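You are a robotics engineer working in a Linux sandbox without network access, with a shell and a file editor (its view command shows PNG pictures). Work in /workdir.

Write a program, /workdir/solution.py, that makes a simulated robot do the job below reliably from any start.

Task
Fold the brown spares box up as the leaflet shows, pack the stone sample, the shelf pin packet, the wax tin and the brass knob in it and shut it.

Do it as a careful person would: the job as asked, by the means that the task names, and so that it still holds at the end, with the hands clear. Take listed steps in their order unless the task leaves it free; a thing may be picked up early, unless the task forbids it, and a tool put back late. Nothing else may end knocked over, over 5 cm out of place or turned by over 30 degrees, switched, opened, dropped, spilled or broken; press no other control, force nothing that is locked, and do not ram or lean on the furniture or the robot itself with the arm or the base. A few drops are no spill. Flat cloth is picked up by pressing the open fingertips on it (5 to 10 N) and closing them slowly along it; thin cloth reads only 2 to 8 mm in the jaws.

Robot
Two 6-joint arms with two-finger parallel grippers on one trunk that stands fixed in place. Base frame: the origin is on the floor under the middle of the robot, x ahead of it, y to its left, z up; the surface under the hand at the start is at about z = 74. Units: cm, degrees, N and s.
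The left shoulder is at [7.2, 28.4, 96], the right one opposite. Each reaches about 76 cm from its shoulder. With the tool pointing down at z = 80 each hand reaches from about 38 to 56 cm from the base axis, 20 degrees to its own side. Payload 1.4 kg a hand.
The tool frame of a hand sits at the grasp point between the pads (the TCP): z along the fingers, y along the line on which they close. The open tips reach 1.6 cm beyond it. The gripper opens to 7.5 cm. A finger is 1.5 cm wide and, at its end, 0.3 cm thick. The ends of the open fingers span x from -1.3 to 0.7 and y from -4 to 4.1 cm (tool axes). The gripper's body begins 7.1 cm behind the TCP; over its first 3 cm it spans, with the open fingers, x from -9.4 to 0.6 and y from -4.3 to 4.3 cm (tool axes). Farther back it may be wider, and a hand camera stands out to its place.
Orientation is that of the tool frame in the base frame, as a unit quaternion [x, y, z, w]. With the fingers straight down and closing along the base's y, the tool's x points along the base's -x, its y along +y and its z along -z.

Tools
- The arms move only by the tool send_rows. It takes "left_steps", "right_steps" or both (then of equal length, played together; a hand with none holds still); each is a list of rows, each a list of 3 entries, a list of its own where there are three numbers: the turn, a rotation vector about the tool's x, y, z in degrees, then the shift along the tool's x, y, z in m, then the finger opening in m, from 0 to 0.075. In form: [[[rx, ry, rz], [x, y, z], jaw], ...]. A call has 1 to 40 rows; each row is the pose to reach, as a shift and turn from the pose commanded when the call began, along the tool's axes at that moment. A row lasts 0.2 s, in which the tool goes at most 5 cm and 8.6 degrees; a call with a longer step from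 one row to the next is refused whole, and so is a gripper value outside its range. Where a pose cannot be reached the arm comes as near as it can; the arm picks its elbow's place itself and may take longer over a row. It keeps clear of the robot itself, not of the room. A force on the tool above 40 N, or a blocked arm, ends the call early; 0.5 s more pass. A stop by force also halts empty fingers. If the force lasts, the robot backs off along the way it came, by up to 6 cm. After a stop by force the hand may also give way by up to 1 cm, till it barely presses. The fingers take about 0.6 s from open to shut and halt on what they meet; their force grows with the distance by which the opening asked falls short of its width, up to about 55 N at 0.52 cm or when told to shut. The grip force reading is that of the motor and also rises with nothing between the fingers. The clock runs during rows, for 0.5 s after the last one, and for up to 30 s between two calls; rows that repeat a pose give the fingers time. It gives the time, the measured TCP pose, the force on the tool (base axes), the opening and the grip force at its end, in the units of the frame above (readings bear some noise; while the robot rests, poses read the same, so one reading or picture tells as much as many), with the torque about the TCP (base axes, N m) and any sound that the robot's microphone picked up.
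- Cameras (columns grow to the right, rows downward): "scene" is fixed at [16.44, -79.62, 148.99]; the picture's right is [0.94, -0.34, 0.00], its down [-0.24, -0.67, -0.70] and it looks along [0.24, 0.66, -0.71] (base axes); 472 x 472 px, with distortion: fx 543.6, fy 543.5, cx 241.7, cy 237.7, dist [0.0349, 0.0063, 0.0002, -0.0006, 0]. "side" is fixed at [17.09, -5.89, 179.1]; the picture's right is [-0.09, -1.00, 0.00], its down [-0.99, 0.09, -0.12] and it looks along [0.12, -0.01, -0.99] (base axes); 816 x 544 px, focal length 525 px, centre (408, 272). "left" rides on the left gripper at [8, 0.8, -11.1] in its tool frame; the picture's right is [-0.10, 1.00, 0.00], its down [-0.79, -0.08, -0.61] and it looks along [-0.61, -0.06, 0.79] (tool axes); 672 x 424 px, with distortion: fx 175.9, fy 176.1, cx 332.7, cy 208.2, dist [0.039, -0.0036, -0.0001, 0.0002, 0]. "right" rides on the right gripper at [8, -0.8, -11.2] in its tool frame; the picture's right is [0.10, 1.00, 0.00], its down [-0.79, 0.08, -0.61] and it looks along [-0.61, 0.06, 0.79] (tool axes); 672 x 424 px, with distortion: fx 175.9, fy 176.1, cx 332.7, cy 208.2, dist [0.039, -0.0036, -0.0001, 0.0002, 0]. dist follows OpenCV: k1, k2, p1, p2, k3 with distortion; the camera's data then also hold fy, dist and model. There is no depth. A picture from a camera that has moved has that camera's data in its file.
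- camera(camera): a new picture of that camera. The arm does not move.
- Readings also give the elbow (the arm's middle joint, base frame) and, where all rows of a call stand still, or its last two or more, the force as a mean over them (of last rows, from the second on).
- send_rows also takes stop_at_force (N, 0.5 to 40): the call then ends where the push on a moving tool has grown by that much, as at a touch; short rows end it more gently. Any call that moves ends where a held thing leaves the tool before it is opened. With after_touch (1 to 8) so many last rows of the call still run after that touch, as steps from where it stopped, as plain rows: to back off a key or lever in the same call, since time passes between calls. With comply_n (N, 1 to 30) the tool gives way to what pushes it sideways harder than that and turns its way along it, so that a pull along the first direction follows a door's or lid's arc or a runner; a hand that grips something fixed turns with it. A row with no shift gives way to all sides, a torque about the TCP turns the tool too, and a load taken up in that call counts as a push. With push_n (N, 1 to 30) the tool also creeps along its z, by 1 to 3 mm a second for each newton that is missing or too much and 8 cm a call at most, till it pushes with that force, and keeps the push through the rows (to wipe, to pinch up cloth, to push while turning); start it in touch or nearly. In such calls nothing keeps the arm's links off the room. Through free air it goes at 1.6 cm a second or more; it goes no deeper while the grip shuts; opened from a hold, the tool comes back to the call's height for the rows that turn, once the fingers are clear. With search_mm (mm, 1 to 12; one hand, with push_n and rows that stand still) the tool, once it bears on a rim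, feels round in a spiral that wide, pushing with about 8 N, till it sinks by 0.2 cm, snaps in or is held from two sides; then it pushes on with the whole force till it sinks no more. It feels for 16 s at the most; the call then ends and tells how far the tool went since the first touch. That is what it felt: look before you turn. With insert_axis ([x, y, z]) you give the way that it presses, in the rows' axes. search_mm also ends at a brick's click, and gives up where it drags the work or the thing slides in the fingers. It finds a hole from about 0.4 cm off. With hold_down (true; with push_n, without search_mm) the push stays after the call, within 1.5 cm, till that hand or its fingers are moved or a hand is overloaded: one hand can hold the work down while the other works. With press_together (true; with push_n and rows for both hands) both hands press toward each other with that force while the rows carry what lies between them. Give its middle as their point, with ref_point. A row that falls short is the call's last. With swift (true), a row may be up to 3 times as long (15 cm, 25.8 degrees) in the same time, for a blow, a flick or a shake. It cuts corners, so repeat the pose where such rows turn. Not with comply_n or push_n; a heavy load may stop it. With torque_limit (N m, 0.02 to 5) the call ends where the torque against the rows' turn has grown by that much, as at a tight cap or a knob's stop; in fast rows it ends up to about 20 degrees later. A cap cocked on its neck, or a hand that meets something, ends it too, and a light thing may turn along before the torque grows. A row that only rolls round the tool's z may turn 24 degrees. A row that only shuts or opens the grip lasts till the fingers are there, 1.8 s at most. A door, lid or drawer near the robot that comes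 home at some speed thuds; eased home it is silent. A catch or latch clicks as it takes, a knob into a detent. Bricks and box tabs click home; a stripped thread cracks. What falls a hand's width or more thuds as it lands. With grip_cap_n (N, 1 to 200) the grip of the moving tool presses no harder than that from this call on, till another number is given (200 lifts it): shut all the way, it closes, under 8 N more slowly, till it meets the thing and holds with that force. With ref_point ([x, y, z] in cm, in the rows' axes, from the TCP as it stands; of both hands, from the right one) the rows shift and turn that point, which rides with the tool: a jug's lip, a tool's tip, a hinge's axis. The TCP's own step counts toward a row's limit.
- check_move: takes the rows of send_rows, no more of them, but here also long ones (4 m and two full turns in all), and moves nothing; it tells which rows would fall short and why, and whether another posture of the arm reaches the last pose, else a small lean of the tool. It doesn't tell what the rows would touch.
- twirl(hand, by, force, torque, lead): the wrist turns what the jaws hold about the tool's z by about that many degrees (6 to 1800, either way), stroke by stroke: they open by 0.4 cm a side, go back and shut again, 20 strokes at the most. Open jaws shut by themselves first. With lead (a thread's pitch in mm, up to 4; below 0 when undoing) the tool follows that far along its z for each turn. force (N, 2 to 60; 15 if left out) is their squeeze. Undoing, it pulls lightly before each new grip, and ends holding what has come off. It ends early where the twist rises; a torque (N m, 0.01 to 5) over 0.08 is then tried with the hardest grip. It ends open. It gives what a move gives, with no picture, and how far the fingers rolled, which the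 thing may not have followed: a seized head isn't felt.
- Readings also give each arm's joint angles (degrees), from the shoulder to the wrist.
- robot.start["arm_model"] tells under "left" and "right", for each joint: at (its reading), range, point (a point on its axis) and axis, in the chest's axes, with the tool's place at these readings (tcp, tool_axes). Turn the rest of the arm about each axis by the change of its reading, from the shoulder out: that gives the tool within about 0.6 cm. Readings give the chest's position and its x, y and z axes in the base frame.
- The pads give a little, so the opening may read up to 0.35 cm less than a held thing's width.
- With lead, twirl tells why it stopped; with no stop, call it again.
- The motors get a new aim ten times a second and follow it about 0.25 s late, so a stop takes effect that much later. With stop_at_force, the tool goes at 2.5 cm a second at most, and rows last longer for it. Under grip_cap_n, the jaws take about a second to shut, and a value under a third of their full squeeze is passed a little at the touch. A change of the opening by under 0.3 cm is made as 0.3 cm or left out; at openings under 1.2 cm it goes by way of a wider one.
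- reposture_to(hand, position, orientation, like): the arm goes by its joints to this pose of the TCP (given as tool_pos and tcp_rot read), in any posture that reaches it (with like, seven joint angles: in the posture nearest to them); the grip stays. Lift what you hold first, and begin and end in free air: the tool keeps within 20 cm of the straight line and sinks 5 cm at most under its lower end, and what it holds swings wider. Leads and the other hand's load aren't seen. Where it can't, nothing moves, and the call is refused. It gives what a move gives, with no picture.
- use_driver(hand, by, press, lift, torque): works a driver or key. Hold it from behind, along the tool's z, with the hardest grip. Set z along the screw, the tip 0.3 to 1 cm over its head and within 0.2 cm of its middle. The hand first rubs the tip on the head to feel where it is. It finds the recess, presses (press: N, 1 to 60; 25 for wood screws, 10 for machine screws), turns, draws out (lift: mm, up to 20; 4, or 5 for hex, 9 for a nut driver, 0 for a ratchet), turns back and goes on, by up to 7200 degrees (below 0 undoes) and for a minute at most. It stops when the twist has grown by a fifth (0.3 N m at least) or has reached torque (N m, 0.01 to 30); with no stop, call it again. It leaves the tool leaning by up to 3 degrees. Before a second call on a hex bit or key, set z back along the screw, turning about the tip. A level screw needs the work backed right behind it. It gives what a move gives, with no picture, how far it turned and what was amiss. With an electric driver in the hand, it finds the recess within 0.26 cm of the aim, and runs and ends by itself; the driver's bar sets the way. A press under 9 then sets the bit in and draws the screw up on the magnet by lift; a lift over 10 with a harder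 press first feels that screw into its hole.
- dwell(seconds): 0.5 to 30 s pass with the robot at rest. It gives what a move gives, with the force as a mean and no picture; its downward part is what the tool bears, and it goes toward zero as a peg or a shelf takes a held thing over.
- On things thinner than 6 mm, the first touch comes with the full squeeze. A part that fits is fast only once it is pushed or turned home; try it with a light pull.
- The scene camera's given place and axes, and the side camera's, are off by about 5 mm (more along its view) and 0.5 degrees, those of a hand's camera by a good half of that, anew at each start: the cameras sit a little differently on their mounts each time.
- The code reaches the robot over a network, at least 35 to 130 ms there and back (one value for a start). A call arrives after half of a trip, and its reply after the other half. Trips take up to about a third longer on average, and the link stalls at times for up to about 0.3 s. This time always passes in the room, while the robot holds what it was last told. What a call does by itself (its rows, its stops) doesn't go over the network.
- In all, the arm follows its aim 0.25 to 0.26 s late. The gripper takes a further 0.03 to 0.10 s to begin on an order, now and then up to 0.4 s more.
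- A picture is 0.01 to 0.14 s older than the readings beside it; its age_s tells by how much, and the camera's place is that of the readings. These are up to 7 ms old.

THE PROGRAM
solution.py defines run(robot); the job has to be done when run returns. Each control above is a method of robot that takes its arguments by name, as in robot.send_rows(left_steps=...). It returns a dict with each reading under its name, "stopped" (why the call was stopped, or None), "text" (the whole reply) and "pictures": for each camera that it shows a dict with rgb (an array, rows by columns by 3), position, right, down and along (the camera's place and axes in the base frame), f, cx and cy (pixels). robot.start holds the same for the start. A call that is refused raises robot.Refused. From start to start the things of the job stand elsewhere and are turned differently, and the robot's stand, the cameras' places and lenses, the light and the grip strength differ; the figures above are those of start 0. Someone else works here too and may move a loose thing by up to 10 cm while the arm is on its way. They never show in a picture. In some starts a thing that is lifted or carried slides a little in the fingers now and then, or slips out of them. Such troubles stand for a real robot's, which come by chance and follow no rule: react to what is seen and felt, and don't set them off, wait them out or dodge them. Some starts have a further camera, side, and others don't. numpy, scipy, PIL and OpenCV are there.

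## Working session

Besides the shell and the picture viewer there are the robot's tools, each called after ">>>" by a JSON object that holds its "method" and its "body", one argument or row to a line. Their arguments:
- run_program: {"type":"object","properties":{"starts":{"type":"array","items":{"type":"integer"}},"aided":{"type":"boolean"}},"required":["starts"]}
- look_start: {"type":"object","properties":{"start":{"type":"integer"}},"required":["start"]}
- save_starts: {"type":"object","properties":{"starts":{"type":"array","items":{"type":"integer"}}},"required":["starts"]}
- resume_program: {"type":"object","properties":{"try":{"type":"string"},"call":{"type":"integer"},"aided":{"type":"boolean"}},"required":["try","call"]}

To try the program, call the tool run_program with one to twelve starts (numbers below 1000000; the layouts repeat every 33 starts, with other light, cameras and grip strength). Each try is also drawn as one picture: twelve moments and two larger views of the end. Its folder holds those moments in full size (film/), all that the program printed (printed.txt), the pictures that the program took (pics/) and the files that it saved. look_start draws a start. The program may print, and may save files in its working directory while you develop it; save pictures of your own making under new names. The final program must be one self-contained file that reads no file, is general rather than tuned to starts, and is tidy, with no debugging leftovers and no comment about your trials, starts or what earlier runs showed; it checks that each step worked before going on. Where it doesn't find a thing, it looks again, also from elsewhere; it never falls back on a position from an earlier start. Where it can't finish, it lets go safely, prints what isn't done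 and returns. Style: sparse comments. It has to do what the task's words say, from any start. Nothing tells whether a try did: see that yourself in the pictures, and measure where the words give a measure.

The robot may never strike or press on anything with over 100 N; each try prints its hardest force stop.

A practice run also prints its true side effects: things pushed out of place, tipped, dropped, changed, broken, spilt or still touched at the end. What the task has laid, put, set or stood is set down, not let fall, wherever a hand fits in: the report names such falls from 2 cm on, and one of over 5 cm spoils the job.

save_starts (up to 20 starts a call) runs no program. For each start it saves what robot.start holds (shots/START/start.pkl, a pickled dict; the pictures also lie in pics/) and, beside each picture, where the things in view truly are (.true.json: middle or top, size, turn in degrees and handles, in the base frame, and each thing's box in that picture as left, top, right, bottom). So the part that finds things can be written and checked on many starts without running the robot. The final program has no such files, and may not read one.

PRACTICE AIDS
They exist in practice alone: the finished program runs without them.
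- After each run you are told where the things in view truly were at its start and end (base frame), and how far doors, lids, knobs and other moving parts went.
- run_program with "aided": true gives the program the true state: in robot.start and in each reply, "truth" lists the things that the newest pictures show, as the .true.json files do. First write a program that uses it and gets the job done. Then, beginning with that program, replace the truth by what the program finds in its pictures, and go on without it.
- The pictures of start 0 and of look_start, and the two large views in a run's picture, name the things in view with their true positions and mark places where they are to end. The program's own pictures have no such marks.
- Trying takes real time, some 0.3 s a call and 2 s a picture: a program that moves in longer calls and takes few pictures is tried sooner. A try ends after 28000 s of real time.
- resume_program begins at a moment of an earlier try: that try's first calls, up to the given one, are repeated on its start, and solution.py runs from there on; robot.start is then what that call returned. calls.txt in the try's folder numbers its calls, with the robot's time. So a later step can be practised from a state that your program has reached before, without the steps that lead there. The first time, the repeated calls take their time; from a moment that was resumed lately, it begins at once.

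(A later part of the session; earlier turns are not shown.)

>>> {"method": "run_program", "body": {
  "starts": [51,55,56,58,59,60,61,62,63,64,65,37],
  "aided": true
}}

```text
start 51: the program ran to its end; ended at 832 s after 446 calls; force stops 0; side effects: none; picture: runs/063_start51/film.png
truly, at the start (base frame, cm): brown spares box middle [35.2, 3.1, 74.1], turned -67.0 degrees; stone sample middle [22.5, 33.6, 74.9], turned -8.0 degrees; brown spares box inside top [35.3, 3.2, 74.2], turned -67.0 degrees; shelf pin packet middle [27.9, 25.1, 74.9], turned 6.0 degrees; wax tin middle [53.5, -25.4, 74.9], turned 73.0 degrees; brass knob middle [22.6, -29.8, 75.0], turned -167.0 degrees; brown spares box right front ear middle [31.4, -12.3, 74.1], turned to -0.0 degrees (shut 90.0, open 0.0); brown spares box left back ear middle [38.9, 18.6, 74.1], turned to 0.0 degrees (shut 90.0, open 0.0); brown spares box left side middle [30.1, 14.8, 74.1], turned to 0.0 degrees (shut 90.0, open 0.0); brown spares box right side middle [40.3, -8.5, 74.1], turned to 0.0 degrees (shut 90.0, open 0.0); brown spares box front wall middle [26.4, -0.7, 74.1], turned to -0.0 degrees (shut 90.0, open 0.0); brown spares box wall top middle [23.8, -1.8, 74.1], turned to -0.0 degrees (shut 90.0, open 0.0); brown spares box inner wall middle [21.3, -2.9, 74.1], turned to -0.0 degrees (shut 90.0, open 0.0); brown spares box left lid wing middle [48.1, 21.5, 74.1], turned to 0.0 degrees (shut 90.0, open 0.0); brown spares box left front ear middle [21.3, 10.9, 74.1], turned to -0.0 degrees (shut 90.0, open 0.0); brown spares box back wall middle [44.0, 7.0, 74.1], turned to -0.0 degrees (shut 90.0, open 0.0)
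truly, at the end (base frame, cm): brown spares box middle [38.2, 0.0, 74.1], turned -90.0 degrees; stone sample middle [22.5, 33.6, 74.9], turned -8.0 degrees; brown spares box inside top [38.3, 0.0, 74.2], turned -90.0 degrees; shelf pin packet middle [37.2, 30.3, 74.9], turned 0.0 degrees; wax tin middle [38.2, -29.7, 74.9], turned 135.0 degrees; brass knob middle [22.6, -29.8, 75.0], turned -167.0 degrees; brown spares box right side middle [38.1, -10.1, 76.7], turned to 89.2 degrees (shut 90.0, open 0.0); brown spares box left side middle [38.2, 10.1, 76.7], turned to 89.2 degrees (shut 90.0, open 0.0); brown spares box left front ear middle [31.4, 7.2, 76.7], turned to 89.6 degrees (shut 90.0, open 0.0); brown spares box right lid wing middle [50.9, -9.6, 84.4], turned to 96.0 degrees (shut 90.0, open 0.0); brown spares box left lid wing middle [51.0, 9.5, 84.4], turned to 96.3 degrees (shut 90.0, open 0.0); brown spares box right back ear middle [45.0, -7.4, 76.7], turned to 86.0 degrees (shut 90.0, open 0.0); brown spares box left back ear middle [45.1, 7.3, 76.7], turned to 86.0 degrees (shut 90.0, open 0.0); brown spares box wall top middle [31.4, 0.0, 79.3], turned to 89.2 degrees (shut 90.0, open 0.0); brown spares box inner wall middle [31.7, 0.0, 76.7], turned to 90.0 degrees (shut 90.0, open 0.0); brown spares box front wall middle [31.2, 0.0, 76.7], turned to 89.5 degrees (shut 90.0, open 0.0)
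truly, parts that move: brown spares box right front ear turns from 90 (shut) to 0 (open) degrees: -0 at the start, -29 to 147 on the way, 89.6 at the end; brown spares box left back ear turns from 90 (shut) to 0 (open) degrees: 0 at the start, -21.7 to 146.9 on the way, 86 at the end; brown spares box left side turns from 90 (shut) to 0 (open) degrees: 0 at the start, 0 to 146.9 on the way, 89.2 at the end; brown spares box right side turns from 90 (shut) to 0 (open) degrees: 0 at the start, 0 to 150.5 on the way, 89.2 at the end; brown spares box front wall turns from 90 (shut) to 0 (open) degrees: -0 at the start, -0 to 90.4 on the way, 89.5 at the end; brown spares box wall top turns from 90 (shut) to 0 (open) degrees: -0 at the start, -0 to 138.7 on the way, 89.2 at the end; brown spares box inner wall turns from 90 (shut) to 0 (open) degrees: -0 at the start, -0 to 105.7 on the way, 90 at the end; brown spares box left lid wing turns from 90 (shut) to 0 (open) degrees: 0 at the start, 0 to 165.6 on the way, 96.3 at the end
FAILED Trouble('the stone sample is out of reach')

start 55: the program ran to its end; ended at 816 s after 424 calls; force stops 0; side effects: none; picture: runs/063_start55/film.png
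truly, at the start (base frame, cm): brown spares box middle [39.9, 1.9, 74.1], turned -102.0 degrees; stone sample middle [51.2, 38.0, 74.9], turned -177.0 degrees; brown spares box inside top [40.1, 1.9, 74.2], turned -102.0 degrees; shelf pin packet middle [54.6, 23.2, 74.9], turned -106.0 degrees; wax tin middle [57.7, -26.0, 74.9], turned 52.0 degrees; brass knob middle [39.4, -15.6, 75.0], turned 8.0 degrees; brown spares box left front ear middle [33.2, 16.4, 74.1], turned to -0.0 degrees (shut 90.0, open 0.0); brown spares box left side middle [42.6, 14.4, 74.1], turned to 0.0 degrees (shut 90.0, open 0.0); brown spares box right front ear middle [27.8, -8.4, 74.1], turned to -0.0 degrees (shut 90.0, open 0.0); brown spares box right side middle [37.3, -10.5, 74.1], turned to 0.0 degrees (shut 90.0, open 0.0); brown spares box front wall middle [30.6, 4.0, 74.1], turned to -0.0 degrees (shut 90.0, open 0.0); brown spares box wall top middle [27.8, 4.6, 74.1], turned to -0.0 degrees (shut 90.0, open 0.0); brown spares box inner wall middle [25.1, 5.1, 74.1], turned to -0.0 degrees (shut 90.0, open 0.0); brown spares box right back ear middle [46.5, -12.5, 74.1], turned to 0.0 degrees (shut 90.0, open 0.0); brown spares box left back ear middle [51.9, 12.3, 74.1], turned to 0.0 degrees (shut 90.0, open 0.0); brown spares box back wall middle [49.3, -0.1, 74.1], turned to -0.0 degrees (shut 90.0, open 0.0)
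truly, at the end (base frame, cm): brown spares box middle [39.7, -0.4, 74.1], turned -90.0 degrees; stone sample middle [41.9, 4.6, 75.1], turned 0.0 degrees; brown spares box inside top [39.8, -0.4, 74.2], turned -90.0 degrees; shelf pin packet middle [36.2, 4.9, 75.1], turned 90.0 degrees; wax tin middle [42.2, -5.4, 75.1], turned 40.0 degrees; brass knob middle [36.9, -5.8, 75.2], turned -23.0 degrees; brown spares box right lid wing middle [39.9, -9.9, 77.0], turned to 96.8 degrees (shut 90.0, open 0.0); brown spares box right side middle [39.6, -10.6, 76.7], turned to 89.5 degrees (shut 90.0, open 0.0); brown spares box left lid wing middle [39.9, 9.2, 77.0], turned to 94.1 degrees (shut 90.0, open 0.0); brown spares box left side middle [39.7, 9.7, 76.7], turned to 89.5 degrees (shut 90.0, open 0.0); brown spares box right front ear middle [32.9, -7.6, 76.7], turned to 89.6 degrees (shut 90.0, open 0.0); brown spares box left front ear middle [32.9, 6.8, 76.7], turned to 89.6 degrees (shut 90.0, open 0.0); brown spares box wall top middle [32.9, -0.4, 79.3], turned to 89.0 degrees (shut 90.0, open 0.0); brown spares box lid middle [40.1, -0.4, 79.0], turned to 93.9 degrees (shut 90.0, open 0.0); brown spares box right back ear middle [46.4, -7.8, 76.7], turned to 89.5 degrees (shut 90.0, open 0.0); brown spares box left back ear middle [46.4, 6.9, 76.7], turned to 89.5 degrees (shut 90.0, open 0.0)
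truly, parts that move: brown spares box left front ear turns from 90 (shut) to 0 (open) degrees: -0 at the start, -31.4 to 145.2 on the way, 89.6 at the end; brown spares box left side turns from 90 (shut) to 0 (open) degrees: 0 at the start, 0 to 151 on the way, 89.5 at the end; brown spares box right front ear turns from 90 (shut) to 0 (open) degrees: -0 at the start, -27.7 to 146.6 on the way, 89.6 at the end; brown spares box right side turns from 90 (shut) to 0 (open) degrees: 0 at the start, 0 to 150.1 on the way, 89.5 at the end; brown spares box front wall turns from 90 (shut) to 0 (open) degrees: -0 at the start, -0.1 to 90.6 on the way, 89.5 at the end; brown spares box wall top turns from 90 (shut) to 0 (open) degrees: -0 at the start, -0 to 137 on the way, 89 at the end; brown spares box inner wall turns from 90 (shut) to 0 (open) degrees: -0 at the start, -0 to 106.3 on the way, 90.2 at the end; brown spares box right back ear turns from 90 (shut) to 0 (open) degrees: 0 at the start, -27.7 to 144.9 on the way, 89.5 at the end

start 56: the program ran to its end; ended at 933 s after 536 calls; force stops 0; side effects: none; picture: runs/063_start56/film.png
truly, at the start (base frame, cm): brown spares box middle [39.1, 3.3, 74.1], turned -87.0 degrees; stone sample middle [30.2, 27.3, 74.9], turned 141.0 degrees; brown spares box inside top [39.2, 3.3, 74.2], turned -87.0 degrees; shelf pin packet middle [42.7, 30.9, 74.9], turned -20.0 degrees; wax tin middle [51.6, -18.9, 74.9], turned -76.0 degrees; brass knob middle [42.5, -22.5, 75.0], turned 91.0 degrees; brown spares box left side middle [38.5, 16.0, 74.1], turned to 0.0 degrees (shut 90.0, open 0.0); brown spares box right front ear middle [30.0, -9.8, 74.1], turned to -0.0 degrees (shut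 90.0, open 0.0); brown spares box right side middle [39.7, -9.4, 74.1], turned to 0.0 degrees (shut 90.0, open 0.0); brown spares box left front ear middle [28.9, 15.5, 74.1], turned to -0.0 degrees (shut 90.0, open 0.0); brown spares box left back ear middle [48.0, 16.4, 74.1], turned to 0.0 degrees (shut 90.0, open 0.0); brown spares box front wall middle [29.5, 2.9, 74.1], turned to -0.0 degrees (shut 90.0, open 0.0); brown spares box wall top middle [26.7, 2.7, 74.1], turned to -0.0 degrees (shut 90.0, open 0.0); brown spares box inner wall middle [23.9, 2.6, 74.1], turned to -0.0 degrees (shut 90.0, open 0.0); brown spares box right back ear middle [49.2, -8.9, 74.1], turned to 0.0 degrees (shut 90.0, open 0.0); brown spares box back wall middle [48.7, 3.7, 74.1], turned to -0.0 degrees (shut 90.0, open 0.0)
truly, at the end (base frame, cm): brown spares box middle [30.9, -12.0, 74.1], turned -17.0 degrees; stone sample middle [26.2, -8.4, 75.1], turned 73.0 degrees; brown spares box inside top [31.0, -11.9, 74.2], turned -17.0 degrees; shelf pin packet middle [24.9, -13.3, 75.1], turned -17.0 degrees; wax tin middle [36.5, -11.4, 75.1], turned 71.0 degrees; brass knob middle [35.0, -16.1, 75.2], turned 144.0 degrees; brown spares box wall top middle [28.9, -18.5, 79.3], turned to 89.2 degrees (shut 90.0, open 0.0); brown spares box right front ear middle [35.8, -20.6, 76.7], turned to 89.6 degrees (shut 90.0, open 0.0); brown spares box front wall middle [28.8, -18.7, 76.7], turned to 89.5 degrees (shut 90.0, open 0.0); brown spares box inner wall middle [29.0, -18.2, 76.7], turned to 90.0 degrees (shut 90.0, open 0.0); brown spares box right side middle [40.6, -15.1, 76.7], turned to 89.2 degrees (shut 90.0, open 0.0); brown spares box left front ear middle [22.0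, -16.3, 76.7], turned to 89.6 degrees (shut 90.0, open 0.0); brown spares box right back ear middle [40.0, -7.6, 76.7], turned to 85.2 degrees (shut 90.0, open 0.0); brown spares box lid flap middle [35.2, 1.7, 90.8], turned to 65.0 degrees (shut 90.0, open 0.0); brown spares box right lid wing middle [43.6, -3.5, 84.1], turned to 96.6 degrees (shut 90.0, open 0.0); brown spares box left side middle [21.2, -9.0, 76.7], turned to 89.2 degrees (shut 90.0, open 0.0)
truly, parts that move: brown spares box left side turns from 90 (shut) to 0 (open) degrees: 0 at the start, 0 to 147.8 on the way, 89.2 at the end; brown spares box right front ear turns from 90 (shut) to 0 (open) degrees: -0 at the start, -30.2 to 146.1 on the way, 89.6 at the end; brown spares box right side turns from 90 (shut) to 0 (open) degrees: 0 at the start, 0 to 150.7 on the way, 89.2 at the end; brown spares box left front ear turns from 90 (shut) to 0 (open) degrees: -0 at the start, -24.3 to 145.8 on the way, 89.6 at the end; brown spares box left back ear turns from 90 (shut) to 0 (open) degrees: 0 at the start, -24.3 to 146.5 on the way, 85.4 at the end; brown spares box front wall turns from 90 (shut) to 0 (open) degrees: -0 at the start, -0 to 90.5 on the way, 89.5 at the end; brown spares box wall top turns from 90 (shut) to 0 (open) degrees: -0 at the start, -0 to 137.7 on the way, 89.2 at the end; brown spares box inner wall turns from 90 (shut) to 0 (open) degrees: -0 at the start, -0 to 107.2 on the way, 90 at the end
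FAILED Trouble('the back does not stay folded')

start 58: the program ran to its end; ended at 806 s after 428 calls; force stops 0; side effects: none; picture: runs/063_start58/film.png
truly, at the start (base frame, cm): brown spares box middle [37.0, -5.9, 74.1], turned -78.0 degrees; stone sample middle [59.9, 15.8, 74.9], turned 20.0 degrees; brown spares box inside top [37.1, -5.9, 74.2], turned -78.0 degrees; shelf pin packet middle [34.7, 21.1, 74.9], turned 62.0 degrees; wax tin middle [34.1, -32.0, 74.9], turned 154.0 degrees; brass knob middle [50.6, -23.6, 75.0], turned -94.0 degrees; brown spares box left side middle [34.3, 6.5, 74.1], turned to 0.0 degrees (shut 90.0, open 0.0); brown spares box right side middle [39.6, -18.3, 74.1], turned to 0.0 degrees (shut 90.0, open 0.0); brown spares box right front ear middle [30.2, -20.3, 74.1], turned to -0.0 degrees (shut 90.0, open 0.0); brown spares box left front ear middle [24.9, 4.5, 74.1], turned to -0.0 degrees (shut 90.0, open 0.0); brown spares box left back ear middle [43.6, 8.5, 74.1], turned to 0.0 degrees (shut 90.0, open 0.0); brown spares box front wall middle [27.6, -7.9, 74.1], turned to -0.0 degrees (shut 90.0, open 0.0); brown spares box right back ear middle [48.9, -16.3, 74.1], turned to 0.0 degrees (shut 90.0, open 0.0); brown spares box wall top middle [24.8, -8.5, 74.1], turned to -0.0 degrees (shut 90.0, open 0.0); brown spares box inner wall middle [22.1, -9.1, 74.1], turned to -0.0 degrees (shut 90.0, open 0.0); brown spares box back wall middle [46.3, -3.9, 74.1], turned to -0.0 degrees (shut 90.0, open 0.0)
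truly, at the end (base frame, cm): brown spares box middle [38.6, 0.2, 74.1], turned -90.0 degrees; stone sample middle [41.0, 5.6, 75.1], turned -1.0 degrees; brown spares box inside top [38.7, 0.2, 74.2], turned -90.0 degrees; shelf pin packet middle [35.5, 5.7, 75.1], turned 91.0 degrees; wax tin middle [41.0, -4.7, 75.1], turned -104.0 degrees; brass knob middle [35.7, -5.2, 75.2], turned -103.0 degrees; brown spares box right lid wing middle [38.7, -9.3, 77.0], turned to 96.8 degrees (shut 90.0, open 0.0); brown spares box right side middle [38.5, -9.9, 76.7], turned to 89.4 degrees (shut 90.0, open 0.0); brown spares box left lid wing middle [38.8, 9.8, 77.0], turned to 95.8 degrees (shut 90.0, open 0.0); brown spares box left side middle [38.7, 10.4, 76.7], turned to 89.4 degrees (shut 90.0, open 0.0); brown spares box right front ear middle [31.8, -6.9, 76.7], turned to 89.6 degrees (shut 90.0, open 0.0); brown spares box left front ear middle [31.9, 7.5, 76.7], turned to 89.6 degrees (shut 90.0, open 0.0); brown spares box wall top middle [31.9, 0.3, 79.3], turned to 89.5 degrees (shut 90.0, open 0.0); brown spares box lid middle [39.0, 0.2, 79.0], turned to 92.7 degrees (shut 90.0, open 0.0); brown spares box left back ear middle [45.4, 7.5, 76.7], turned to 89.6 degrees (shut 90.0, open 0.0); brown spares box inner wall middle [32.1, 0.3, 76.7], turned to 89.7 degrees (shut 90.0, open 0.0)
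truly, parts that move: brown spares box left side turns from 90 (shut) to 0 (open) degrees: 0 at the start, 0 to 147.7 on the way, 89.4 at the end; brown spares box right side turns from 90 (shut) to 0 (open) degrees: 0 at the start, 0 to 149.9 on the way, 89.4 at the end; brown spares box right front ear turns from 90 (shut) to 0 (open) degrees: -0 at the start, -27.7 to 146.2 on the way, 89.6 at the end; brown spares box left front ear turns from 90 (shut) to 0 (open) degrees: -0 at the start, -24 to 145.3 on the way, 89.6 at the end; brown spares box left back ear turns from 90 (shut) to 0 (open) degrees: 0 at the start, -24 to 146.8 on the way, 89.6 at the end; brown spares box front wall turns from 90 (shut) to 0 (open) degrees: -0 at the start, -0 to 90.5 on the way, 89.5 at the end; brown spares box right back ear turns from 90 (shut) to 0 (open) degrees: 0 at the start, -27.7 to 145.8 on the way, 89.6 at the end; brown spares box wall top turns from 90 (shut) to 0 (open) degrees: -0 at the start, -0 to 137.1 on the way, 89.5 at the end

start 59: the program ran to its end; ended at 1153 s after 660 calls; force stops 0; side effects: none; picture: runs/063_start59/film.png
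truly, at the start (base frame, cm): brown spares box middle [41.5, -5.5, 74.1], turned -79.0 degrees; stone sample middle [40.3, 16.8, 74.9], turned 161.0 degrees; brown spares box inside top [41.7, -5.5, 74.2], turned -79.0 degrees; shelf pin packet middle [56.4, 29.8, 74.9], turned -107.0 degrees; wax tin middle [63.5, -22.2, 74.9], turned 173.0 degrees; brass knob middle [38.3, -34.8, 75.0], turned -73.0 degrees; brown spares box wall top middle [29.4, -7.8, 74.1], turned to -0.0 degrees (shut 90.0, open 0.0); brown spares box inner wall middle [26.6, -8.3, 74.1], turned to -0.0 degrees (shut 90.0, open 0.0); brown spares box front wall middle [32.1, -7.3, 74.1], turned to -0.0 degrees (shut 90.0, open 0.0); brown spares box right front ear middle [34.4, -19.8, 74.1], turned to -0.0 degrees (shut 90.0, open 0.0); brown spares box right side middle [43.9, -18.0, 74.1], turned to 0.0 degrees (shut 90.0, open 0.0); brown spares box left front ear middle [29.7, 5.2, 74.1], turned to -0.0 degrees (shut 90.0, open 0.0); brown spares box left side middle [39.2, 7.0, 74.1], turned to 0.0 degrees (shut 90.0, open 0.0); brown spares box back wall middle [51.0, -3.7, 74.1], turned to -0.0 degrees (shut 90.0, open 0.0); brown spares box right back ear middle [53.2, -16.2, 74.1], turned to 0.0 degrees (shut 90.0, open 0.0); brown spares box left back ear middle [48.5, 8.7, 74.1], turned to 0.0 degrees (shut 90.0, open 0.0)
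truly, at the end (base frame, cm): brown spares box middle [45.8, -5.0, 74.1], turned -73.0 degrees; stone sample middle [46.7, 1.8, 75.1], turned 13.0 degrees; brown spares box inside top [45.9, -5.0, 74.2], turned -73.0 degrees; shelf pin packet middle [41.3, -0.5, 75.1], turned 105.0 degrees; wax tin middle [49.4, -9.2, 75.1], turned -96.0 degrees; brass knob middle [44.3, -10.7, 75.2], turned -49.0 degrees; brown spares box right lid wing middle [48.5, -14.1, 78.7], turned to 95.9 degrees (shut 90.0, open 0.0); brown spares box wall top middle [39.3, -6.9, 79.3], turned to 89.1 degrees (shut 90.0, open 0.0); brown spares box lid flap middle [40.0, -6.7, 79.8], turned to 94.0 degrees (shut 90.0, open 0.0); brown spares box right side middle [48.7, -14.7, 76.7], turned to 89.2 degrees (shut 90.0, open 0.0); brown spares box front wall middle [39.1, -7.0, 76.7], turned to 89.5 degrees (shut 90.0, open 0.0); brown spares box inner wall middle [39.6, -6.8, 76.7], turned to 90.1 degrees (shut 90.0, open 0.0); brown spares box left lid wing middle [43.0, 4.3, 78.7], turned to 93.1 degrees (shut 90.0, open 0.0); brown spares box lid middle [46.5, -4.8, 80.6], turned to 81.3 degrees (shut 90.0, open 0.0); brown spares box left side middle [42.9, 4.7, 76.7], turned to 89.2 degrees (shut 90.0, open 0.0); brown spares box left front ear middle [37.3, 0.0, 76.7], turned to 89.6 degrees (shut 90.0, open 0.0)
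truly, parts that move: brown spares box wall top turns from 90 (shut) to 0 (open) degrees: -0 at the start, -0 to 136 on the way, 89.1 at the end; brown spares box inner wall turns from 90 (shut) to 0 (open) degrees: -0 at the start, -0 to 104.7 on the way, 90.1 at the end; brown spares box front wall turns from 90 (shut) to 0 (open) degrees: -0 at the start, -0 to 90.5 on the way, 89.5 at the end; brown spares box right front ear turns from 90 (shut) to 0 (open) degrees: -0 at the start, -27.7 to 145.8 on the way, 89.6 at the end; brown spares box right side turns from 90 (shut) to 0 (open) degrees: 0 at the start, 0 to 150 on the way, 89.2 at the end; brown spares box left front ear turns from 90 (shut) to 0 (open) degrees: -0 at the start, -27.7 to 145.9 on the way, 89.6 at the end; brown spares box left side turns from 90 (shut) to 0 (open) degrees: 0 at the start, 0 to 149.7 on the way, 89.2 at the end; brown spares box back wall turns from 90 (shut) to 0 (open) degrees: -0 at the start, -2.1 to 90.5 on the way, 87 at the end
FAILED Trouble('the lid does not stay folded')

start 60: the program ran to its end; ended at 829 s after 443 calls; force stops 0; side effects: none; picture: runs/063_start60/film.png
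truly, at the start (base frame, cm): brown spares box middle [44.7, 9.8, 74.1], turned -81.0 degrees; stone sample middle [55.1, 30.5, 74.9], turned 66.0 degrees; brown spares box inside top [44.8, 9.9, 74.2], turned -81.0 degrees; shelf pin packet middle [69.1, 31.5, 74.9], turned -98.0 degrees; wax tin middle [54.6, -15.6, 74.9], turned 160.0 degrees; brass knob middle [39.7, -14.7, 75.0], turned 29.0 degrees; brown spares box right front ear middle [37.1, -4.2, 74.1], turned to -0.0 degrees (shut 90.0, open 0.0); brown spares box inner wall middle [29.7, 7.5, 74.1], turned to -0.0 degrees (shut 90.0, open 0.0); brown spares box wall top middle [32.4, 7.9, 74.1], turned to -0.0 degrees (shut 90.0, open 0.0); brown spares box front wall middle [35.2, 8.4, 74.1], turned to -0.0 degrees (shut 90.0, open 0.0); brown spares box right side middle [46.6, -2.7, 74.1], turned to 0.0 degrees (shut 90.0, open 0.0); brown spares box left front ear middle [33.2, 20.9, 74.1], turned to -0.0 degrees (shut 90.0, open 0.0); brown spares box right back ear middle [56.0, -1.2, 74.1], turned to 0.0 degrees (shut 90.0, open 0.0); brown spares box back wall middle [54.1, 11.3, 74.1], turned to -0.0 degrees (shut 90.0, open 0.0); brown spares box left side middle [42.7, 22.4, 74.1], turned to 0.0 degrees (shut 90.0, open 0.0)
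truly, at the end (base frame, cm): brown spares box middle [39.6, 0.6, 74.1], turned -90.0 degrees; stone sample middle [41.9, 5.7, 75.1], turned 0.0 degrees; brown spares box inside top [39.7, 0.6, 74.2], turned -90.0 degrees; shelf pin packet middle [36.9, 5.8, 75.1], turned -90.0 degrees; wax tin middle [42.0, -4.6, 75.1], turned 154.0 degrees; brass knob middle [37.0, -4.8, 75.2], turned 129.0 degrees; brown spares box left lid wing middle [39.6, 10.3, 77.0], turned to 93.2 degrees (shut 90.0, open 0.0); brown spares box left side middle [39.5, 10.8, 76.7], turned to 89.4 degrees (shut 90.0, open 0.0); brown spares box right lid wing middle [39.7, -8.9, 77.0], turned to 96.5 degrees (shut 90.0, open 0.0); brown spares box right side middle [39.6, -9.5, 76.7], turned to 89.4 degrees (shut 90.0, open 0.0); brown spares box left front ear middle [32.8, 7.8, 76.7], turned to 89.6 degrees (shut 90.0, open 0.0); brown spares box right front ear middle [32.9, -6.6, 76.7], turned to 89.6 degrees (shut 90.0, open 0.0); brown spares box wall top middle [32.8, 0.6, 79.3], turned to 88.8 degrees (shut 90.0, open 0.0); brown spares box lid middle [39.9, 0.6, 79.0], turned to 92.7 degrees (shut 90.0, open 0.0); brown spares box left back ear middle [46.3, 8.0, 76.7], turned to 89.6 degrees (shut 90.0, open 0.0); brown spares box right back ear middle [46.3, -6.7, 76.7], turned to 89.6 degrees (shut 90.0, open 0.0)
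truly, parts that move: brown spares box right front ear turns from 90 (shut) to 0 (open) degrees: -0 at the start, -27.7 to 146.3 on the way, 89.6 at the end; brown spares box inner wall turns from 90 (shut) to 0 (open) degrees: -0 at the start, -0 to 104.6 on the way, 90.4 at the end; brown spares box wall top turns from 90 (shut) to 0 (open) degrees: -0 at the start, -0 to 136.1 on the way, 88.8 at the end; brown spares box front wall turns from 90 (shut) to 0 (open) degrees: -0 at the start, -0 to 89.7 on the way, 89.5 at the end; brown spares box right side turns from 90 (shut) to 0 (open) degrees: 0 at the start, 0 to 150.1 on the way, 89.4 at the end; brown spares box left front ear turns from 90 (shut) to 0 (open) degrees: -0 at the start, -19.4 to 145.6 on the way, 89.6 at the end; brown spares box right back ear turns from 90 (shut) to 0 (open) degrees: 0 at the start, -27.7 to 145.4 on the way, 89.6 at the end; brown spares box back wall turns from 90 (shut) to 0 (open) degrees: -0 at the start, -2.2 to 90.5 on the way, 90 at the end

start 61: the program ran to its end; ended at 844 s after 453 calls; force stops 0; side effects: none; picture: runs/063_start61/film.png
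truly, at the start (base frame, cm): brown spares box middle [44.4, -4.4, 74.1], turned -87.0 degrees; stone sample middle [46.1, 28.7, 74.9], turned -17.0 degrees; brown spares box inside top [44.5, -4.4, 74.2], turned -87.0 degrees; shelf pin packet middle [36.2, 18.9, 74.9], turned -102.0 degrees; wax tin middle [44.2, -34.4, 74.9], turned -122.0 degrees; brass knob middle [48.4, -24.6, 75.0], turned -166.0 degrees; brown spares box left front ear middle [34.0, 7.7, 74.1], turned to -0.0 degrees (shut 90.0, open 0.0); brown spares box left side middle [43.6, 8.3, 74.1], turned to 0.0 degrees (shut 90.0, open 0.0); brown spares box right front ear middle [35.5, -17.6, 74.1], turned to -0.0 degrees (shut 90.0, open 0.0); brown spares box inner wall middle [29.2, -5.3, 74.1], turned to -0.0 degrees (shut 90.0, open 0.0); brown spares box wall top middle [32.0, -5.1, 74.1], turned to -0.0 degrees (shut 90.0, open 0.0); brown spares box front wall middle [34.8, -4.9, 74.1], turned to -0.0 degrees (shut 90.0, open 0.0); brown spares box right side middle [45.1, -17.1, 74.1], turned to 0.0 degrees (shut 90.0, open 0.0); brown spares box left back ear middle [53.1, 8.9, 74.1], turned to 0.0 degrees (shut 90.0, open 0.0); brown spares box back wall middle [53.9, -3.8, 74.1], turned to -0.0 degrees (shut 90.0, open 0.0); brown spares box right back ear middle [54.6, -16.4, 74.1], turned to 0.0 degrees (shut 90.0, open 0.0)
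truly, at the end (base frame, cm): brown spares box middle [38.4, 0.4, 74.1], turned -91.0 degrees; stone sample middle [40.7, 5.5, 75.1], turned 179.0 degrees; brown spares box inside top [38.5, 0.4, 74.2], turned -91.0 degrees; shelf pin packet middle [35.4, 5.8, 75.1], turned -91.0 degrees; wax tin middle [40.6, -4.9, 75.1], turned -21.0 degrees; brass knob middle [35.8, -5.0, 75.2], turned -166.0 degrees; brown spares box right lid wing middle [38.3, -9.1, 77.0], turned to 96.0 degrees (shut 90.0, open 0.0); brown spares box left lid wing middle [38.6, 10.1, 77.0], turned to 91.8 degrees (shut 90.0, open 0.0); brown spares box right side middle [38.2, -9.7, 76.7], turned to 89.4 degrees (shut 90.0, open 0.0); brown spares box left side middle [38.5, 10.5, 76.7], turned to 89.4 degrees (shut 90.0, open 0.0); brown spares box left front ear middle [31.7, 7.7, 76.7], turned to 89.6 degrees (shut 90.0, open 0.0); brown spares box right front ear middle [31.5, -6.7, 76.7], turned to 89.6 degrees (shut 90.0, open 0.0); brown spares box wall top middle [31.6, 0.5, 79.3], turned to 89.9 degrees (shut 90.0, open 0.0); brown spares box lid middle [38.7, 0.4, 79.0], turned to 92.7 degrees (shut 90.0, open 0.0); brown spares box right back ear middle [45.0, -7.0, 76.7], turned to 89.6 degrees (shut 90.0, open 0.0); brown spares box left back ear middle [45.2, 7.7, 76.7], turned to 89.6 degrees (shut 90.0, open 0.0)
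truly, parts that move: brown spares box left front ear turns from 90 (shut) to 0 (open) degrees: -0 at the start, -27.1 to 145.8 on the way, 89.6 at the end; brown spares box left side turns from 90 (shut) to 0 (open) degrees: 0 at the start, 0 to 148.8 on the way, 89.4 at the end; brown spares box right front ear turns from 90 (shut) to 0 (open) degrees: -0 at the start, -27.7 to 145.4 on the way, 89.6 at the end; brown spares box inner wall turns from 90 (shut) to 0 (open) degrees: -0 at the start, -0 to 98.7 on the way, 89.3 at the end; brown spares box wall top turns from 90 (shut) to 0 (open) degrees: -0 at the start, -0 to 135.8 on the way, 89.9 at the end; brown spares box front wall turns from 90 (shut) to 0 (open) degrees: -0 at the start, -0 to 90.5 on the way, 89.5 at the end; brown spares box right side turns from 90 (shut) to 0 (open) degrees: 0 at the start, 0 to 149.9 on the way, 89.4 at the end; brown spares box left back ear turns from 90 (shut) to 0 (open) degrees: 0 at the start, -27.1 to 146.2 on the way, 89.6 at the end

start 62: the program ran to its end; ended at 816 s after 439 calls; force stops 0; side effects: none; picture: runs/063_start62/film.png
truly, at the start (base frame, cm): brown spares box middle [37.9, -1.8, 74.1], turned -103.0 degrees; stone sample middle [42.1, 23.4, 74.9], turned 103.0 degrees; brown spares box inside top [38.1, -1.8, 74.2], turned -103.0 degrees; shelf pin packet middle [43.5, 35.2, 74.9], turned -16.0 degrees; wax tin middle [30.9, -21.4, 74.9], turned 18.0 degrees; brass knob middle [27.4, -30.3, 75.0], turned 78.0 degrees; brown spares box right side middle [35.1, -14.2, 74.1], turned to 0.0 degrees (shut 90.0, open 0.0); brown spares box right front ear middle [25.7, -12.0, 74.1], turned to -0.0 degrees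 (shut 90.0, open 0.0); brown spares box front wall middle [28.6, 0.3, 74.1], turned to -0.0 degrees (shut 90.0, open 0.0); brown spares box right back ear middle [44.4, -16.3, 74.1], turned to 0.0 degrees (shut 90.0, open 0.0); brown spares box wall top middle [25.8, 0.9, 74.1], turned to -0.0 degrees (shut 90.0, open 0.0); brown spares box left front ear middle [31.3, 12.7, 74.1], turned to -0.0 degrees (shut 90.0, open 0.0); brown spares box inner wall middle [23.1, 1.5, 74.1], turned to -0.0 degrees (shut 90.0, open 0.0); brown spares box back wall middle [47.3, -3.9, 74.1], turned to -0.0 degrees (shut 90.0, open 0.0); brown spares box left side middle [40.8, 10.6, 74.1], turned to 0.0 degrees (shut 90.0, open 0.0); brown spares box right lid wing middle [54.0, -17.5, 74.1], turned to 0.0 degrees (shut 90.0, open 0.0)
truly, at the end (base frame, cm): brown spares box middle [39.4, -0.2, 74.1], turned -90.0 degrees; stone sample middle [42.0, 4.9, 75.1], turned 1.0 degrees; brown spares box inside top [39.5, -0.2, 74.2], turned -90.0 degrees; shelf pin packet middle [36.5, 5.1, 75.1], turned -91.0 degrees; brass knob middle [36.4, -5.8, 75.2], turned 65.0 degrees; brown spares box left lid wing middle [39.5, 9.3, 77.0], turned to 96.2 degrees (shut 90.0, open 0.0); brown spares box left side middle [39.5, 9.9, 76.7], turned to 89.4 degrees (shut 90.0, open 0.0); brown spares box right lid wing middle [39.4, -9.7, 77.0], turned to 95.7 degrees (shut 90.0, open 0.0); brown spares box right side middle [39.3, -10.3, 76.7], turned to 89.4 degrees (shut 90.0, open 0.0); brown spares box left front ear middle [32.7, 7.0, 76.7], turned to 89.6 degrees (shut 90.0, open 0.0); brown spares box right front ear middle [32.6, -7.4, 76.7], turned to 89.6 degrees (shut 90.0, open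 0.0); brown spares box wall top middle [32.6, -0.2, 79.3], turned to 89.4 degrees (shut 90.0, open 0.0); brown spares box lid middle [39.7, -0.2, 79.0], turned to 92.7 degrees (shut 90.0, open 0.0); brown spares box left back ear middle [46.2, 7.1, 76.7], turned to 89.6 degrees (shut 90.0, open 0.0); brown spares box inner wall middle [32.9, -0.2, 76.7], turned to 89.8 degrees (shut 90.0, open 0.0); brown spares box front wall middle [32.4, -0.2, 76.7], turned to 89.5 degrees (shut 90.0, open 0.0)
truly, parts that move: brown spares box right side turns from 90 (shut) to 0 (open) degrees: 0 at the start, 0 to 146.1 on the way, 89.4 at the end; brown spares box right front ear turns from 90 (shut) to 0 (open) degrees: -0 at the start, -19.2 to 145.7 on the way, 89.6 at the end; brown spares box front wall turns from 90 (shut) to 0 (open) degrees: -0 at the start, -0 to 90.5 on the way, 89.5 at the end; brown spares box right back ear turns from 90 (shut) to 0 (open) degrees: 0 at the start, -19.1 to 146.4 on the way, 89.6 at the end; brown spares box wall top turns from 90 (shut) to 0 (open) degrees: -0 at the start, -0 to 134.6 on the way, 89.4 at the end; brown spares box left front ear turns from 90 (shut) to 0 (open) degrees: -0 at the start, -28.7 to 146.3 on the way, 89.6 at the end; brown spares box inner wall turns from 90 (shut) to 0 (open) degrees: -0 at the start, -0 to 104.8 on the way, 89.8 at the end; brown spares box back wall turns from 90 (shut) to 0 (open) degrees: -0 at the start, -2.1 to 90.5 on the way, 90 at the end

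start 63: the program ran to its end; ended at 819 s after 427 calls; force stops 0; side effects: none; picture: runs/063_start63/film.png
truly, at the start (base frame, cm): brown spares box middle [35.2, 0.9, 74.1], turned -66.0 degrees; stone sample middle [51.5, 29.0, 74.9], turned -90.0 degrees; brown spares box inside top [35.3, 1.0, 74.2], turned -66.0 degrees; shelf pin packet middle [28.4, 23.3, 74.9], turned -141.0 degrees; wax tin middle [33.8, -35.1, 74.9], turned -30.0 degrees; brass knob middle [32.2, -27.8, 75.0], turned 133.0 degrees; brown spares box right front ear middle [31.7, -14.6, 74.1], turned to -0.0 degrees (shut 90.0, open 0.0); brown spares box right side middle [40.5, -10.7, 74.1], turned to 0.0 degrees (shut 90.0, open 0.0); brown spares box left side middle [30.0, 12.5, 74.1], turned to 0.0 degrees (shut 90.0, open 0.0); brown spares box left back ear middle [38.6, 16.4, 74.1], turned to 0.0 degrees (shut 90.0, open 0.0); brown spares box left front ear middle [21.2, 8.5, 74.1], turned to -0.0 degrees (shut 90.0, open 0.0); brown spares box right back ear middle [49.1, -6.7, 74.1], turned to 0.0 degrees (shut 90.0, open 0.0); brown spares box front wall middle [26.5, -3.0, 74.1], turned to -0.0 degrees (shut 90.0, open 0.0); brown spares box back wall middle [43.9, 4.9, 74.1], turned to -0.0 degrees (shut 90.0, open 0.0); brown spares box wall top middle [23.9, -4.2, 74.1], turned to -0.0 degrees (shut 90.0, open 0.0); brown spares box inner wall middle [21.4, -5.4, 74.1], turned to -0.0 degrees (shut 90.0, open 0.0)
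truly, at the end (base frame, cm): brown spares box middle [38.8, -0.2, 74.1], turned -90.0 degrees; brown spares box inside top [38.9, -0.2, 74.2], turned -90.0 degrees; shelf pin packet middle [35.9, 4.9, 75.1], turned -92.0 degrees; wax tin middle [41.1, -5.3, 75.1], turned 68.0 degrees; brass knob middle [36.2, -5.7, 75.2], turned 133.0 degrees; brown spares box left lid wing middle [38.9, 9.3, 77.0], turned to 96.1 degrees (shut 90.0, open 0.0); brown spares box left side middle [38.8, 9.9, 76.7], turned to 89.4 degrees (shut 90.0, open 0.0); brown spares box right lid wing middle [38.8, -9.7, 77.0], turned to 97.7 degrees (shut 90.0, open 0.0); brown spares box right side middle [38.7, -10.4, 76.7], turned to 89.4 degrees (shut 90.0, open 0.0); brown spares box left front ear middle [32.0, 7.0, 76.7], turned to 89.6 degrees (shut 90.0, open 0.0); brown spares box wall top middle [32.0, -0.2, 79.3], turned to 89.9 degrees (shut 90.0, open 0.0); brown spares box lid middle [39.1, -0.2, 79.0], turned to 92.7 degrees (shut 90.0, open 0.0); brown spares box left back ear middle [45.5, 7.1, 76.7], turned to 89.6 degrees (shut 90.0, open 0.0); brown spares box inner wall middle [32.3, -0.2, 76.7], turned to 89.3 degrees (shut 90.0, open 0.0); brown spares box front wall middle [31.8, -0.2, 76.7], turned to 89.5 degrees (shut 90.0, open 0.0); brown spares box lid flap middle [32.5, -0.2, 76.5], turned to 87.5 degrees (shut 90.0, open 0.0)
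truly, parts that move: brown spares box right front ear turns from 90 (shut) to 0 (open) degrees: -0 at the start, -31.9 to 146.1 on the way, 89.6 at the end; brown spares box right side turns from 90 (shut) to 0 (open) degrees: 0 at the start, 0 to 151 on the way, 89.4 at the end; brown spares box left side turns from 90 (shut) to 0 (open) degrees: 0 at the start, 0 to 147.9 on the way, 89.4 at the end; brown spares box left back ear turns from 90 (shut) to 0 (open) degrees: 0 at the start, -24.5 to 146.3 on the way, 89.6 at the end; brown spares box left front ear turns from 90 (shut) to 0 (open) degrees: -0 at the start, -24.5 to 145.8 on the way, 89.6 at the end; brown spares box right back ear turns from 90 (shut) to 0 (open) degrees: 0 at the start, -31.8 to 146 on the way, 89.6 at the end; brown spares box front wall turns from 90 (shut) to 0 (open) degrees: -0 at the start, -0 to 90.4 on the way, 89.5 at the end; brown spares box back wall turns from 90 (shut) to 0 (open) degrees: -0 at the start, -2.1 to 90.5 on the way, 90 at the end

start 64: the program ran to its end; ended at 816 s after 436 calls; force stops 0; side effects: none; picture: runs/063_start64/film.png
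truly, at the start (base frame, cm): brown spares box middle [43.1, -7.4, 74.1], turned -114.0 degrees; stone sample middle [30.7, 15.9, 74.9], turned -91.0 degrees; brown spares box inside top [43.2, -7.4, 74.2], turned -114.0 degrees; shelf pin packet middle [46.4, 23.5, 74.9], turned -18.0 degrees; wax tin middle [44.2, -39.1, 74.9], turned 146.0 degrees; brass knob middle [37.6, -28.8, 75.0], turned 50.0 degrees; brown spares box left front ear middle [39.5, 8.2, 74.1], turned to -0.0 degrees (shut 90.0, open 0.0); brown spares box inner wall middle [29.2, -1.2, 74.1], turned to -0.0 degrees (shut 90.0, open 0.0); brown spares box wall top middle [31.8, -2.3, 74.1], turned to -0.0 degrees (shut 90.0, open 0.0); brown spares box right front ear middle [29.1, -15.0, 74.1], turned to -0.0 degrees (shut 90.0, open 0.0); brown spares box front wall middle [34.3, -3.4, 74.1], turned to -0.0 degrees (shut 90.0, open 0.0); brown spares box right side middle [37.9, -19.0, 74.1], turned to 0.0 degrees (shut 90.0, open 0.0); brown spares box left side middle [48.3, 4.2, 74.1], turned to 0.0 degrees (shut 90.0, open 0.0); brown spares box right back ear middle [46.6, -22.8, 74.1], turned to 0.0 degrees (shut 90.0, open 0.0); brown spares box left back ear middle [56.9, 0.3, 74.1], turned to 0.0 degrees (shut 90.0, open 0.0); brown spares box back wall middle [51.8, -11.3, 74.1], turned to -0.0 degrees (shut 90.0, open 0.0)
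truly, at the end (base frame, cm): brown spares box middle [38.7, -0.4, 74.1], turned -91.0 degrees; stone sample middle [40.9, 4.5, 75.1], turned 178.0 degrees; brown spares box inside top [38.8, -0.4, 74.2], turned -91.0 degrees; wax tin middle [40.8, -5.7, 75.1], turned -170.0 degrees; brass knob middle [35.7, -5.9, 75.2], turned 46.0 degrees; brown spares box right lid wing middle [38.7, -10.0, 77.0], turned to 95.4 degrees (shut 90.0, open 0.0); brown spares box right side middle [38.6, -10.5, 76.7], turned to 89.4 degrees (shut 90.0, open 0.0); brown spares box left lid wing middle [38.9, 9.1, 77.0], turned to 97.0 degrees (shut 90.0, open 0.0); brown spares box left side middle [38.8, 9.7, 76.7], turned to 89.4 degrees (shut 90.0, open 0.0); brown spares box right front ear middle [31.9, -7.5, 76.7], turned to 89.6 degrees (shut 90.0, open 0.0); brown spares box left front ear middle [32.0, 6.9, 76.7], turned to 89.6 degrees (shut 90.0, open 0.0); brown spares box wall top middle [31.9, -0.3, 79.3], turned to 90.0 degrees (shut 90.0, open 0.0); brown spares box lid middle [39.1, -0.4, 79.0], turned to 92.7 degrees (shut 90.0, open 0.0); brown spares box right back ear middle [45.4, -7.8, 76.7], turned to 89.6 degrees (shut 90.0, open 0.0); brown spares box left back ear middle [45.5, 6.9, 76.7], turned to 89.6 degrees (shut 90.0, open 0.0); brown spares box inner wall middle [32.2, -0.3, 76.7], turned to 89.2 degrees (shut 90.0, open 0.0)
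truly, parts that move: brown spares box left front ear turns from 90 (shut) to 0 (open) degrees: -0 at the start, -31.2 to 145.8 on the way, 89.6 at the end; brown spares box inner wall turns from 90 (shut) to 0 (open) degrees: -0 at the start, -0 to 104.7 on the way, 89.2 at the end; brown spares box wall top turns from 90 (shut) to 0 (open) degrees: -0 at the start, -0 to 136 on the way, 90 at the end; brown spares box right front ear turns from 90 (shut) to 0 (open) degrees: -0 at the start, -23.3 to 145.2 on the way, 89.6 at the end; brown spares box front wall turns from 90 (shut) to 0 (open) degrees: -0 at the start, -0 to 90.5 on the way, 89.5 at the end; brown spares box right side turns from 90 (shut) to 0 (open) degrees: 0 at the start, 0 to 147.5 on the way, 89.4 at the end; brown spares box left side turns from 90 (shut) to 0 (open) degrees: 0 at the start, 0 to 150.9 on the way, 89.4 at the end; brown spares box right back ear turns from 90 (shut) to 0 (open) degrees: 0 at the start, -23.2 to 146.6 on the way, 89.6 at the end

start 65: the program ran to its end; ended at 789 s after 415 calls; force stops 0; side effects: none; picture: runs/063_start65/film.png
truly, at the start (base frame, cm): brown spares box middle [43.8, 9.0, 74.1], turned -61.0 degrees; stone sample middle [35.0, 44.3, 74.9], turned 174.0 degrees; brown spares box inside top [43.9, 9.0, 74.2], turned -61.0 degrees; shelf pin packet middle [47.1, 32.9, 74.9], turned 32.0 degrees; wax tin middle [58.1, -9.6, 74.9], turned -46.0 degrees; brass knob middle [41.2, -30.0, 75.0], turned 33.0 degrees; brown spares box inner wall middle [30.5, 1.6, 74.1], turned to -0.0 degrees (shut 90.0, open 0.0); brown spares box wall top middle [33.0, 2.9, 74.1], turned to -0.0 degrees (shut 90.0, open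 0.0); brown spares box front wall middle [35.4, 4.3, 74.1], turned to -0.0 degrees (shut 90.0, open 0.0); brown spares box right front ear middle [41.5, -6.8, 74.1], turned to -0.0 degrees (shut 90.0, open 0.0); brown spares box left side middle [37.6, 20.1, 74.1], turned to 0.0 degrees (shut 90.0, open 0.0); brown spares box left front ear middle [29.2, 15.4, 74.1], turned to -0.0 degrees (shut 90.0, open 0.0); brown spares box left back ear middle [45.9, 24.7, 74.1], turned to 0.0 degrees (shut 90.0, open 0.0); brown spares box right side middle [50.0, -2.1, 74.1], turned to 0.0 degrees (shut 90.0, open 0.0); brown spares box left lid wing middle [54.8, 28.5, 74.1], turned to 0.0 degrees (shut 90.0, open 0.0); brown spares box back wall middle [52.2, 13.6, 74.1], turned to -0.0 degrees (shut 90.0, open 0.0)
truly, at the end (base frame, cm): brown spares box middle [40.0, 0.4, 74.1], turned -90.0 degrees; shelf pin packet middle [37.5, 5.8, 75.1], turned 90.0 degrees; wax tin middle [42.4, -4.6, 75.1], turned 15.0 degrees; brass knob middle [37.0, -5.1, 75.2], turned 40.0 degrees; brown spares box left lid wing middle [40.1, 10.0, 77.0], turned to 96.4 degrees (shut 90.0, open 0.0); brown spares box left side middle [40.0, 10.6, 76.7], turned to 89.4 degrees (shut 90.0, open 0.0); brown spares box right lid wing middle [40.1, -9.1, 77.0], turned to 95.7 degrees (shut 90.0, open 0.0); brown spares box right side middle [40.0, -9.7, 76.7], turned to 89.4 degrees (shut 90.0, open 0.0); brown spares box left front ear middle [33.3, 7.6, 76.7], turned to 89.6 degrees (shut 90.0, open 0.0); brown spares box right front ear middle [33.3, -6.8, 76.7], turned to 89.6 degrees (shut 90.0, open 0.0); brown spares box wall top middle [33.3, 0.4, 79.3], turned to 90.3 degrees (shut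 90.0, open 0.0); brown spares box lid middle [40.4, 0.4, 79.0], turned to 92.7 degrees (shut 90.0, open 0.0); brown spares box left back ear middle [46.8, 7.8, 76.7], turned to 89.6 degrees (shut 90.0, open 0.0); brown spares box right back ear middle [46.7, -6.9, 76.7], turned to 89.6 degrees (shut 90.0, open 0.0); brown spares box inner wall middle [33.5, 0.4, 76.7], turned to 88.9 degrees (shut 90.0, open 0.0); brown spares box front wall middle [33.0, 0.4, 76.7], turned to 89.5 degrees (shut 90.0, open 0.0)
truly, parts that move: brown spares box inner wall turns from 90 (shut) to 0 (open) degrees: -0 at the start, -0 to 106.2 on the way, 88.9 at the end; brown spares box wall top turns from 90 (shut) to 0 (open) degrees: -0 at the start, -0 to 138.9 on the way, 90.3 at the end; brown spares box front wall turns from 90 (shut) to 0 (open) degrees: -0 at the start, -0 to 90.5 on the way, 89.5 at the end; brown spares box right front ear turns from 90 (shut) to 0 (open) degrees: -0 at the start, -27.5 to 145.4 on the way, 89.6 at the end; brown spares box left side turns from 90 (shut) to 0 (open) degrees: 0 at the start, 0 to 148.4 on the way, 89.4 at the end; brown spares box left front ear turns from 90 (shut) to 0 (open) degrees: -0 at the start, -26 to 145.4 on the way, 89.6 at the end; brown spares box left back ear turns from 90 (shut) to 0 (open) degrees: 0 at the start, -26 to 146.2 on the way, 89.6 at the end; brown spares box right side turns from 90 (shut) to 0 (open) degrees: 0 at the start, 0 to 148.9 on the way, 89.4 at the end

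start 37: the program ran to its end; ended at 837 s after 427 calls; force stops 0; side effects: none; picture: runs/063_start37/film.png
truly, at the start (base frame, cm): brown spares box middle [33.0, 7.3, 74.1], turned -67.0 degrees; stone sample middle [30.3, 27.3, 75.0], turned 63.0 degrees; brown spares box inside top [33.1, 7.3, 74.2], turned -67.0 degrees; shelf pin packet middle [44.7, 37.8, 74.9], turned 6.0 degrees; wax tin middle [35.5, -35.4, 74.9], turned 36.0 degrees; brass knob middle [48.1, -23.5, 75.0], turned 126.0 degrees; brown spares box left back ear middle [36.7, 22.7, 74.1], turned to 0.0 degrees (shut 90.0, open 0.0); brown spares box back wall middle [41.8, 11.1, 74.1], turned to 0.0 degrees (shut 90.0, open 0.0); brown spares box left side middle [27.9, 19.0, 74.1], turned to -0.0 degrees (shut 90.0, open 0.0); brown spares box left lid wing middle [45.9, 25.7, 74.1], turned to 0.0 degrees (shut 90.0, open 0.0); brown spares box lid middle [50.2, 14.7, 74.1], turned to -0.0 degrees (shut 90.0, open 0.0); brown spares box right front ear middle [29.2, -8.2, 74.1], turned to -0.0 degrees (shut 90.0, open 0.0); brown spares box left front ear middle [19.1, 15.1, 74.1], turned to 0.0 degrees (shut 90.0, open 0.0); brown spares box front wall middle [24.2, 3.5, 74.1], turned to -0.0 degrees (shut 90.0, open 0.0); brown spares box right side middle [38.0, -4.4, 74.1], turned to 0.0 degrees (shut 90.0, open 0.0); brown spares box right back ear middle [46.7, -0.6, 74.1], turned to 0.0 degrees (shut 90.0, open 0.0)
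truly, at the end (base frame, cm): brown spares box middle [37.8, -0.7, 74.1], turned -92.0 degrees; stone sample middle [40.5, 4.5, 75.1], turned -4.0 degrees; brown spares box inside top [38.0, -0.7, 74.2], turned -92.0 degrees; shelf pin packet middle [35.0, 4.9, 75.1], turned -93.0 degrees; wax tin middle [39.4, -6.0, 75.1], turned 137.0 degrees; brass knob middle [34.8, -5.9, 75.2], turned 104.0 degrees; brown spares box left lid wing middle [38.3, 8.8, 77.0], turned to 97.4 degrees (shut 90.0, open 0.0); brown spares box left side middle [38.3, 9.4, 76.7], turned to 89.4 degrees (shut 90.0, open 0.0); brown spares box left front ear middle [31.4, 6.8, 76.7], turned to 89.6 degrees (shut 90.0, open 0.0); brown spares box right lid wing middle [37.6, -10.2, 77.0], turned to 95.8 degrees (shut 90.0, open 0.0); brown spares box right side middle [37.4, -10.8, 76.7], turned to 89.4 degrees (shut 90.0, open 0.0); brown spares box right front ear middle [30.8, -7.6, 76.7], turned to 89.6 degrees (shut 90.0, open 0.0); brown spares box wall top middle [31.1, -0.4, 79.3], turned to 89.6 degrees (shut 90.0, open 0.0); brown spares box lid middle [38.2, -0.7, 79.0], turned to 92.7 degrees (shut 90.0, open 0.0); brown spares box left back ear middle [44.9, 6.4, 76.7], turned to 89.6 degrees (shut 90.0, open 0.0); brown spares box right back ear middle [44.3, -8.3, 76.7], turned to 89.6 degrees (shut 90.0, open 0.0)
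truly, parts that move: brown spares box left back ear turns from 90 (shut) to 0 (open) degrees: 0 at the start, -23.5 to 145.9 on the way, 89.6 at the end; brown spares box back wall turns from 90 (shut) to 0 (open) degrees: 0 at the start, -2.1 to 90.5 on the way, 90 at the end; brown spares box left side turns from 90 (shut) to 0 (open) degrees: -0 at the start, -0 to 147.5 on the way, 89.4 at the end; brown spares box left lid wing turns from 90 (shut) to 0 (open) degrees: 0 at the start, 0 to 167 on the way, 97.4 at the end; brown spares box lid turns from 90 (shut) to 0 (open) degrees: -0 at the start, -2.8 to 92.7 on the way, 92.7 at the end; brown spares box right front ear turns from 90 (shut) to 0 (open) degrees: -0 at the start, -27.7 to 145.9 on the way, 89.6 at the end; brown spares box left front ear turns from 90 (shut) to 0 (open) degrees: 0 at the start, -23.5 to 145.9 on the way, 89.6 at the end; brown spares box front wall turns from 90 (shut) to 0 (open) degrees: -0 at the start, -0 to 90.5 on the way, 89.5 at the end
```

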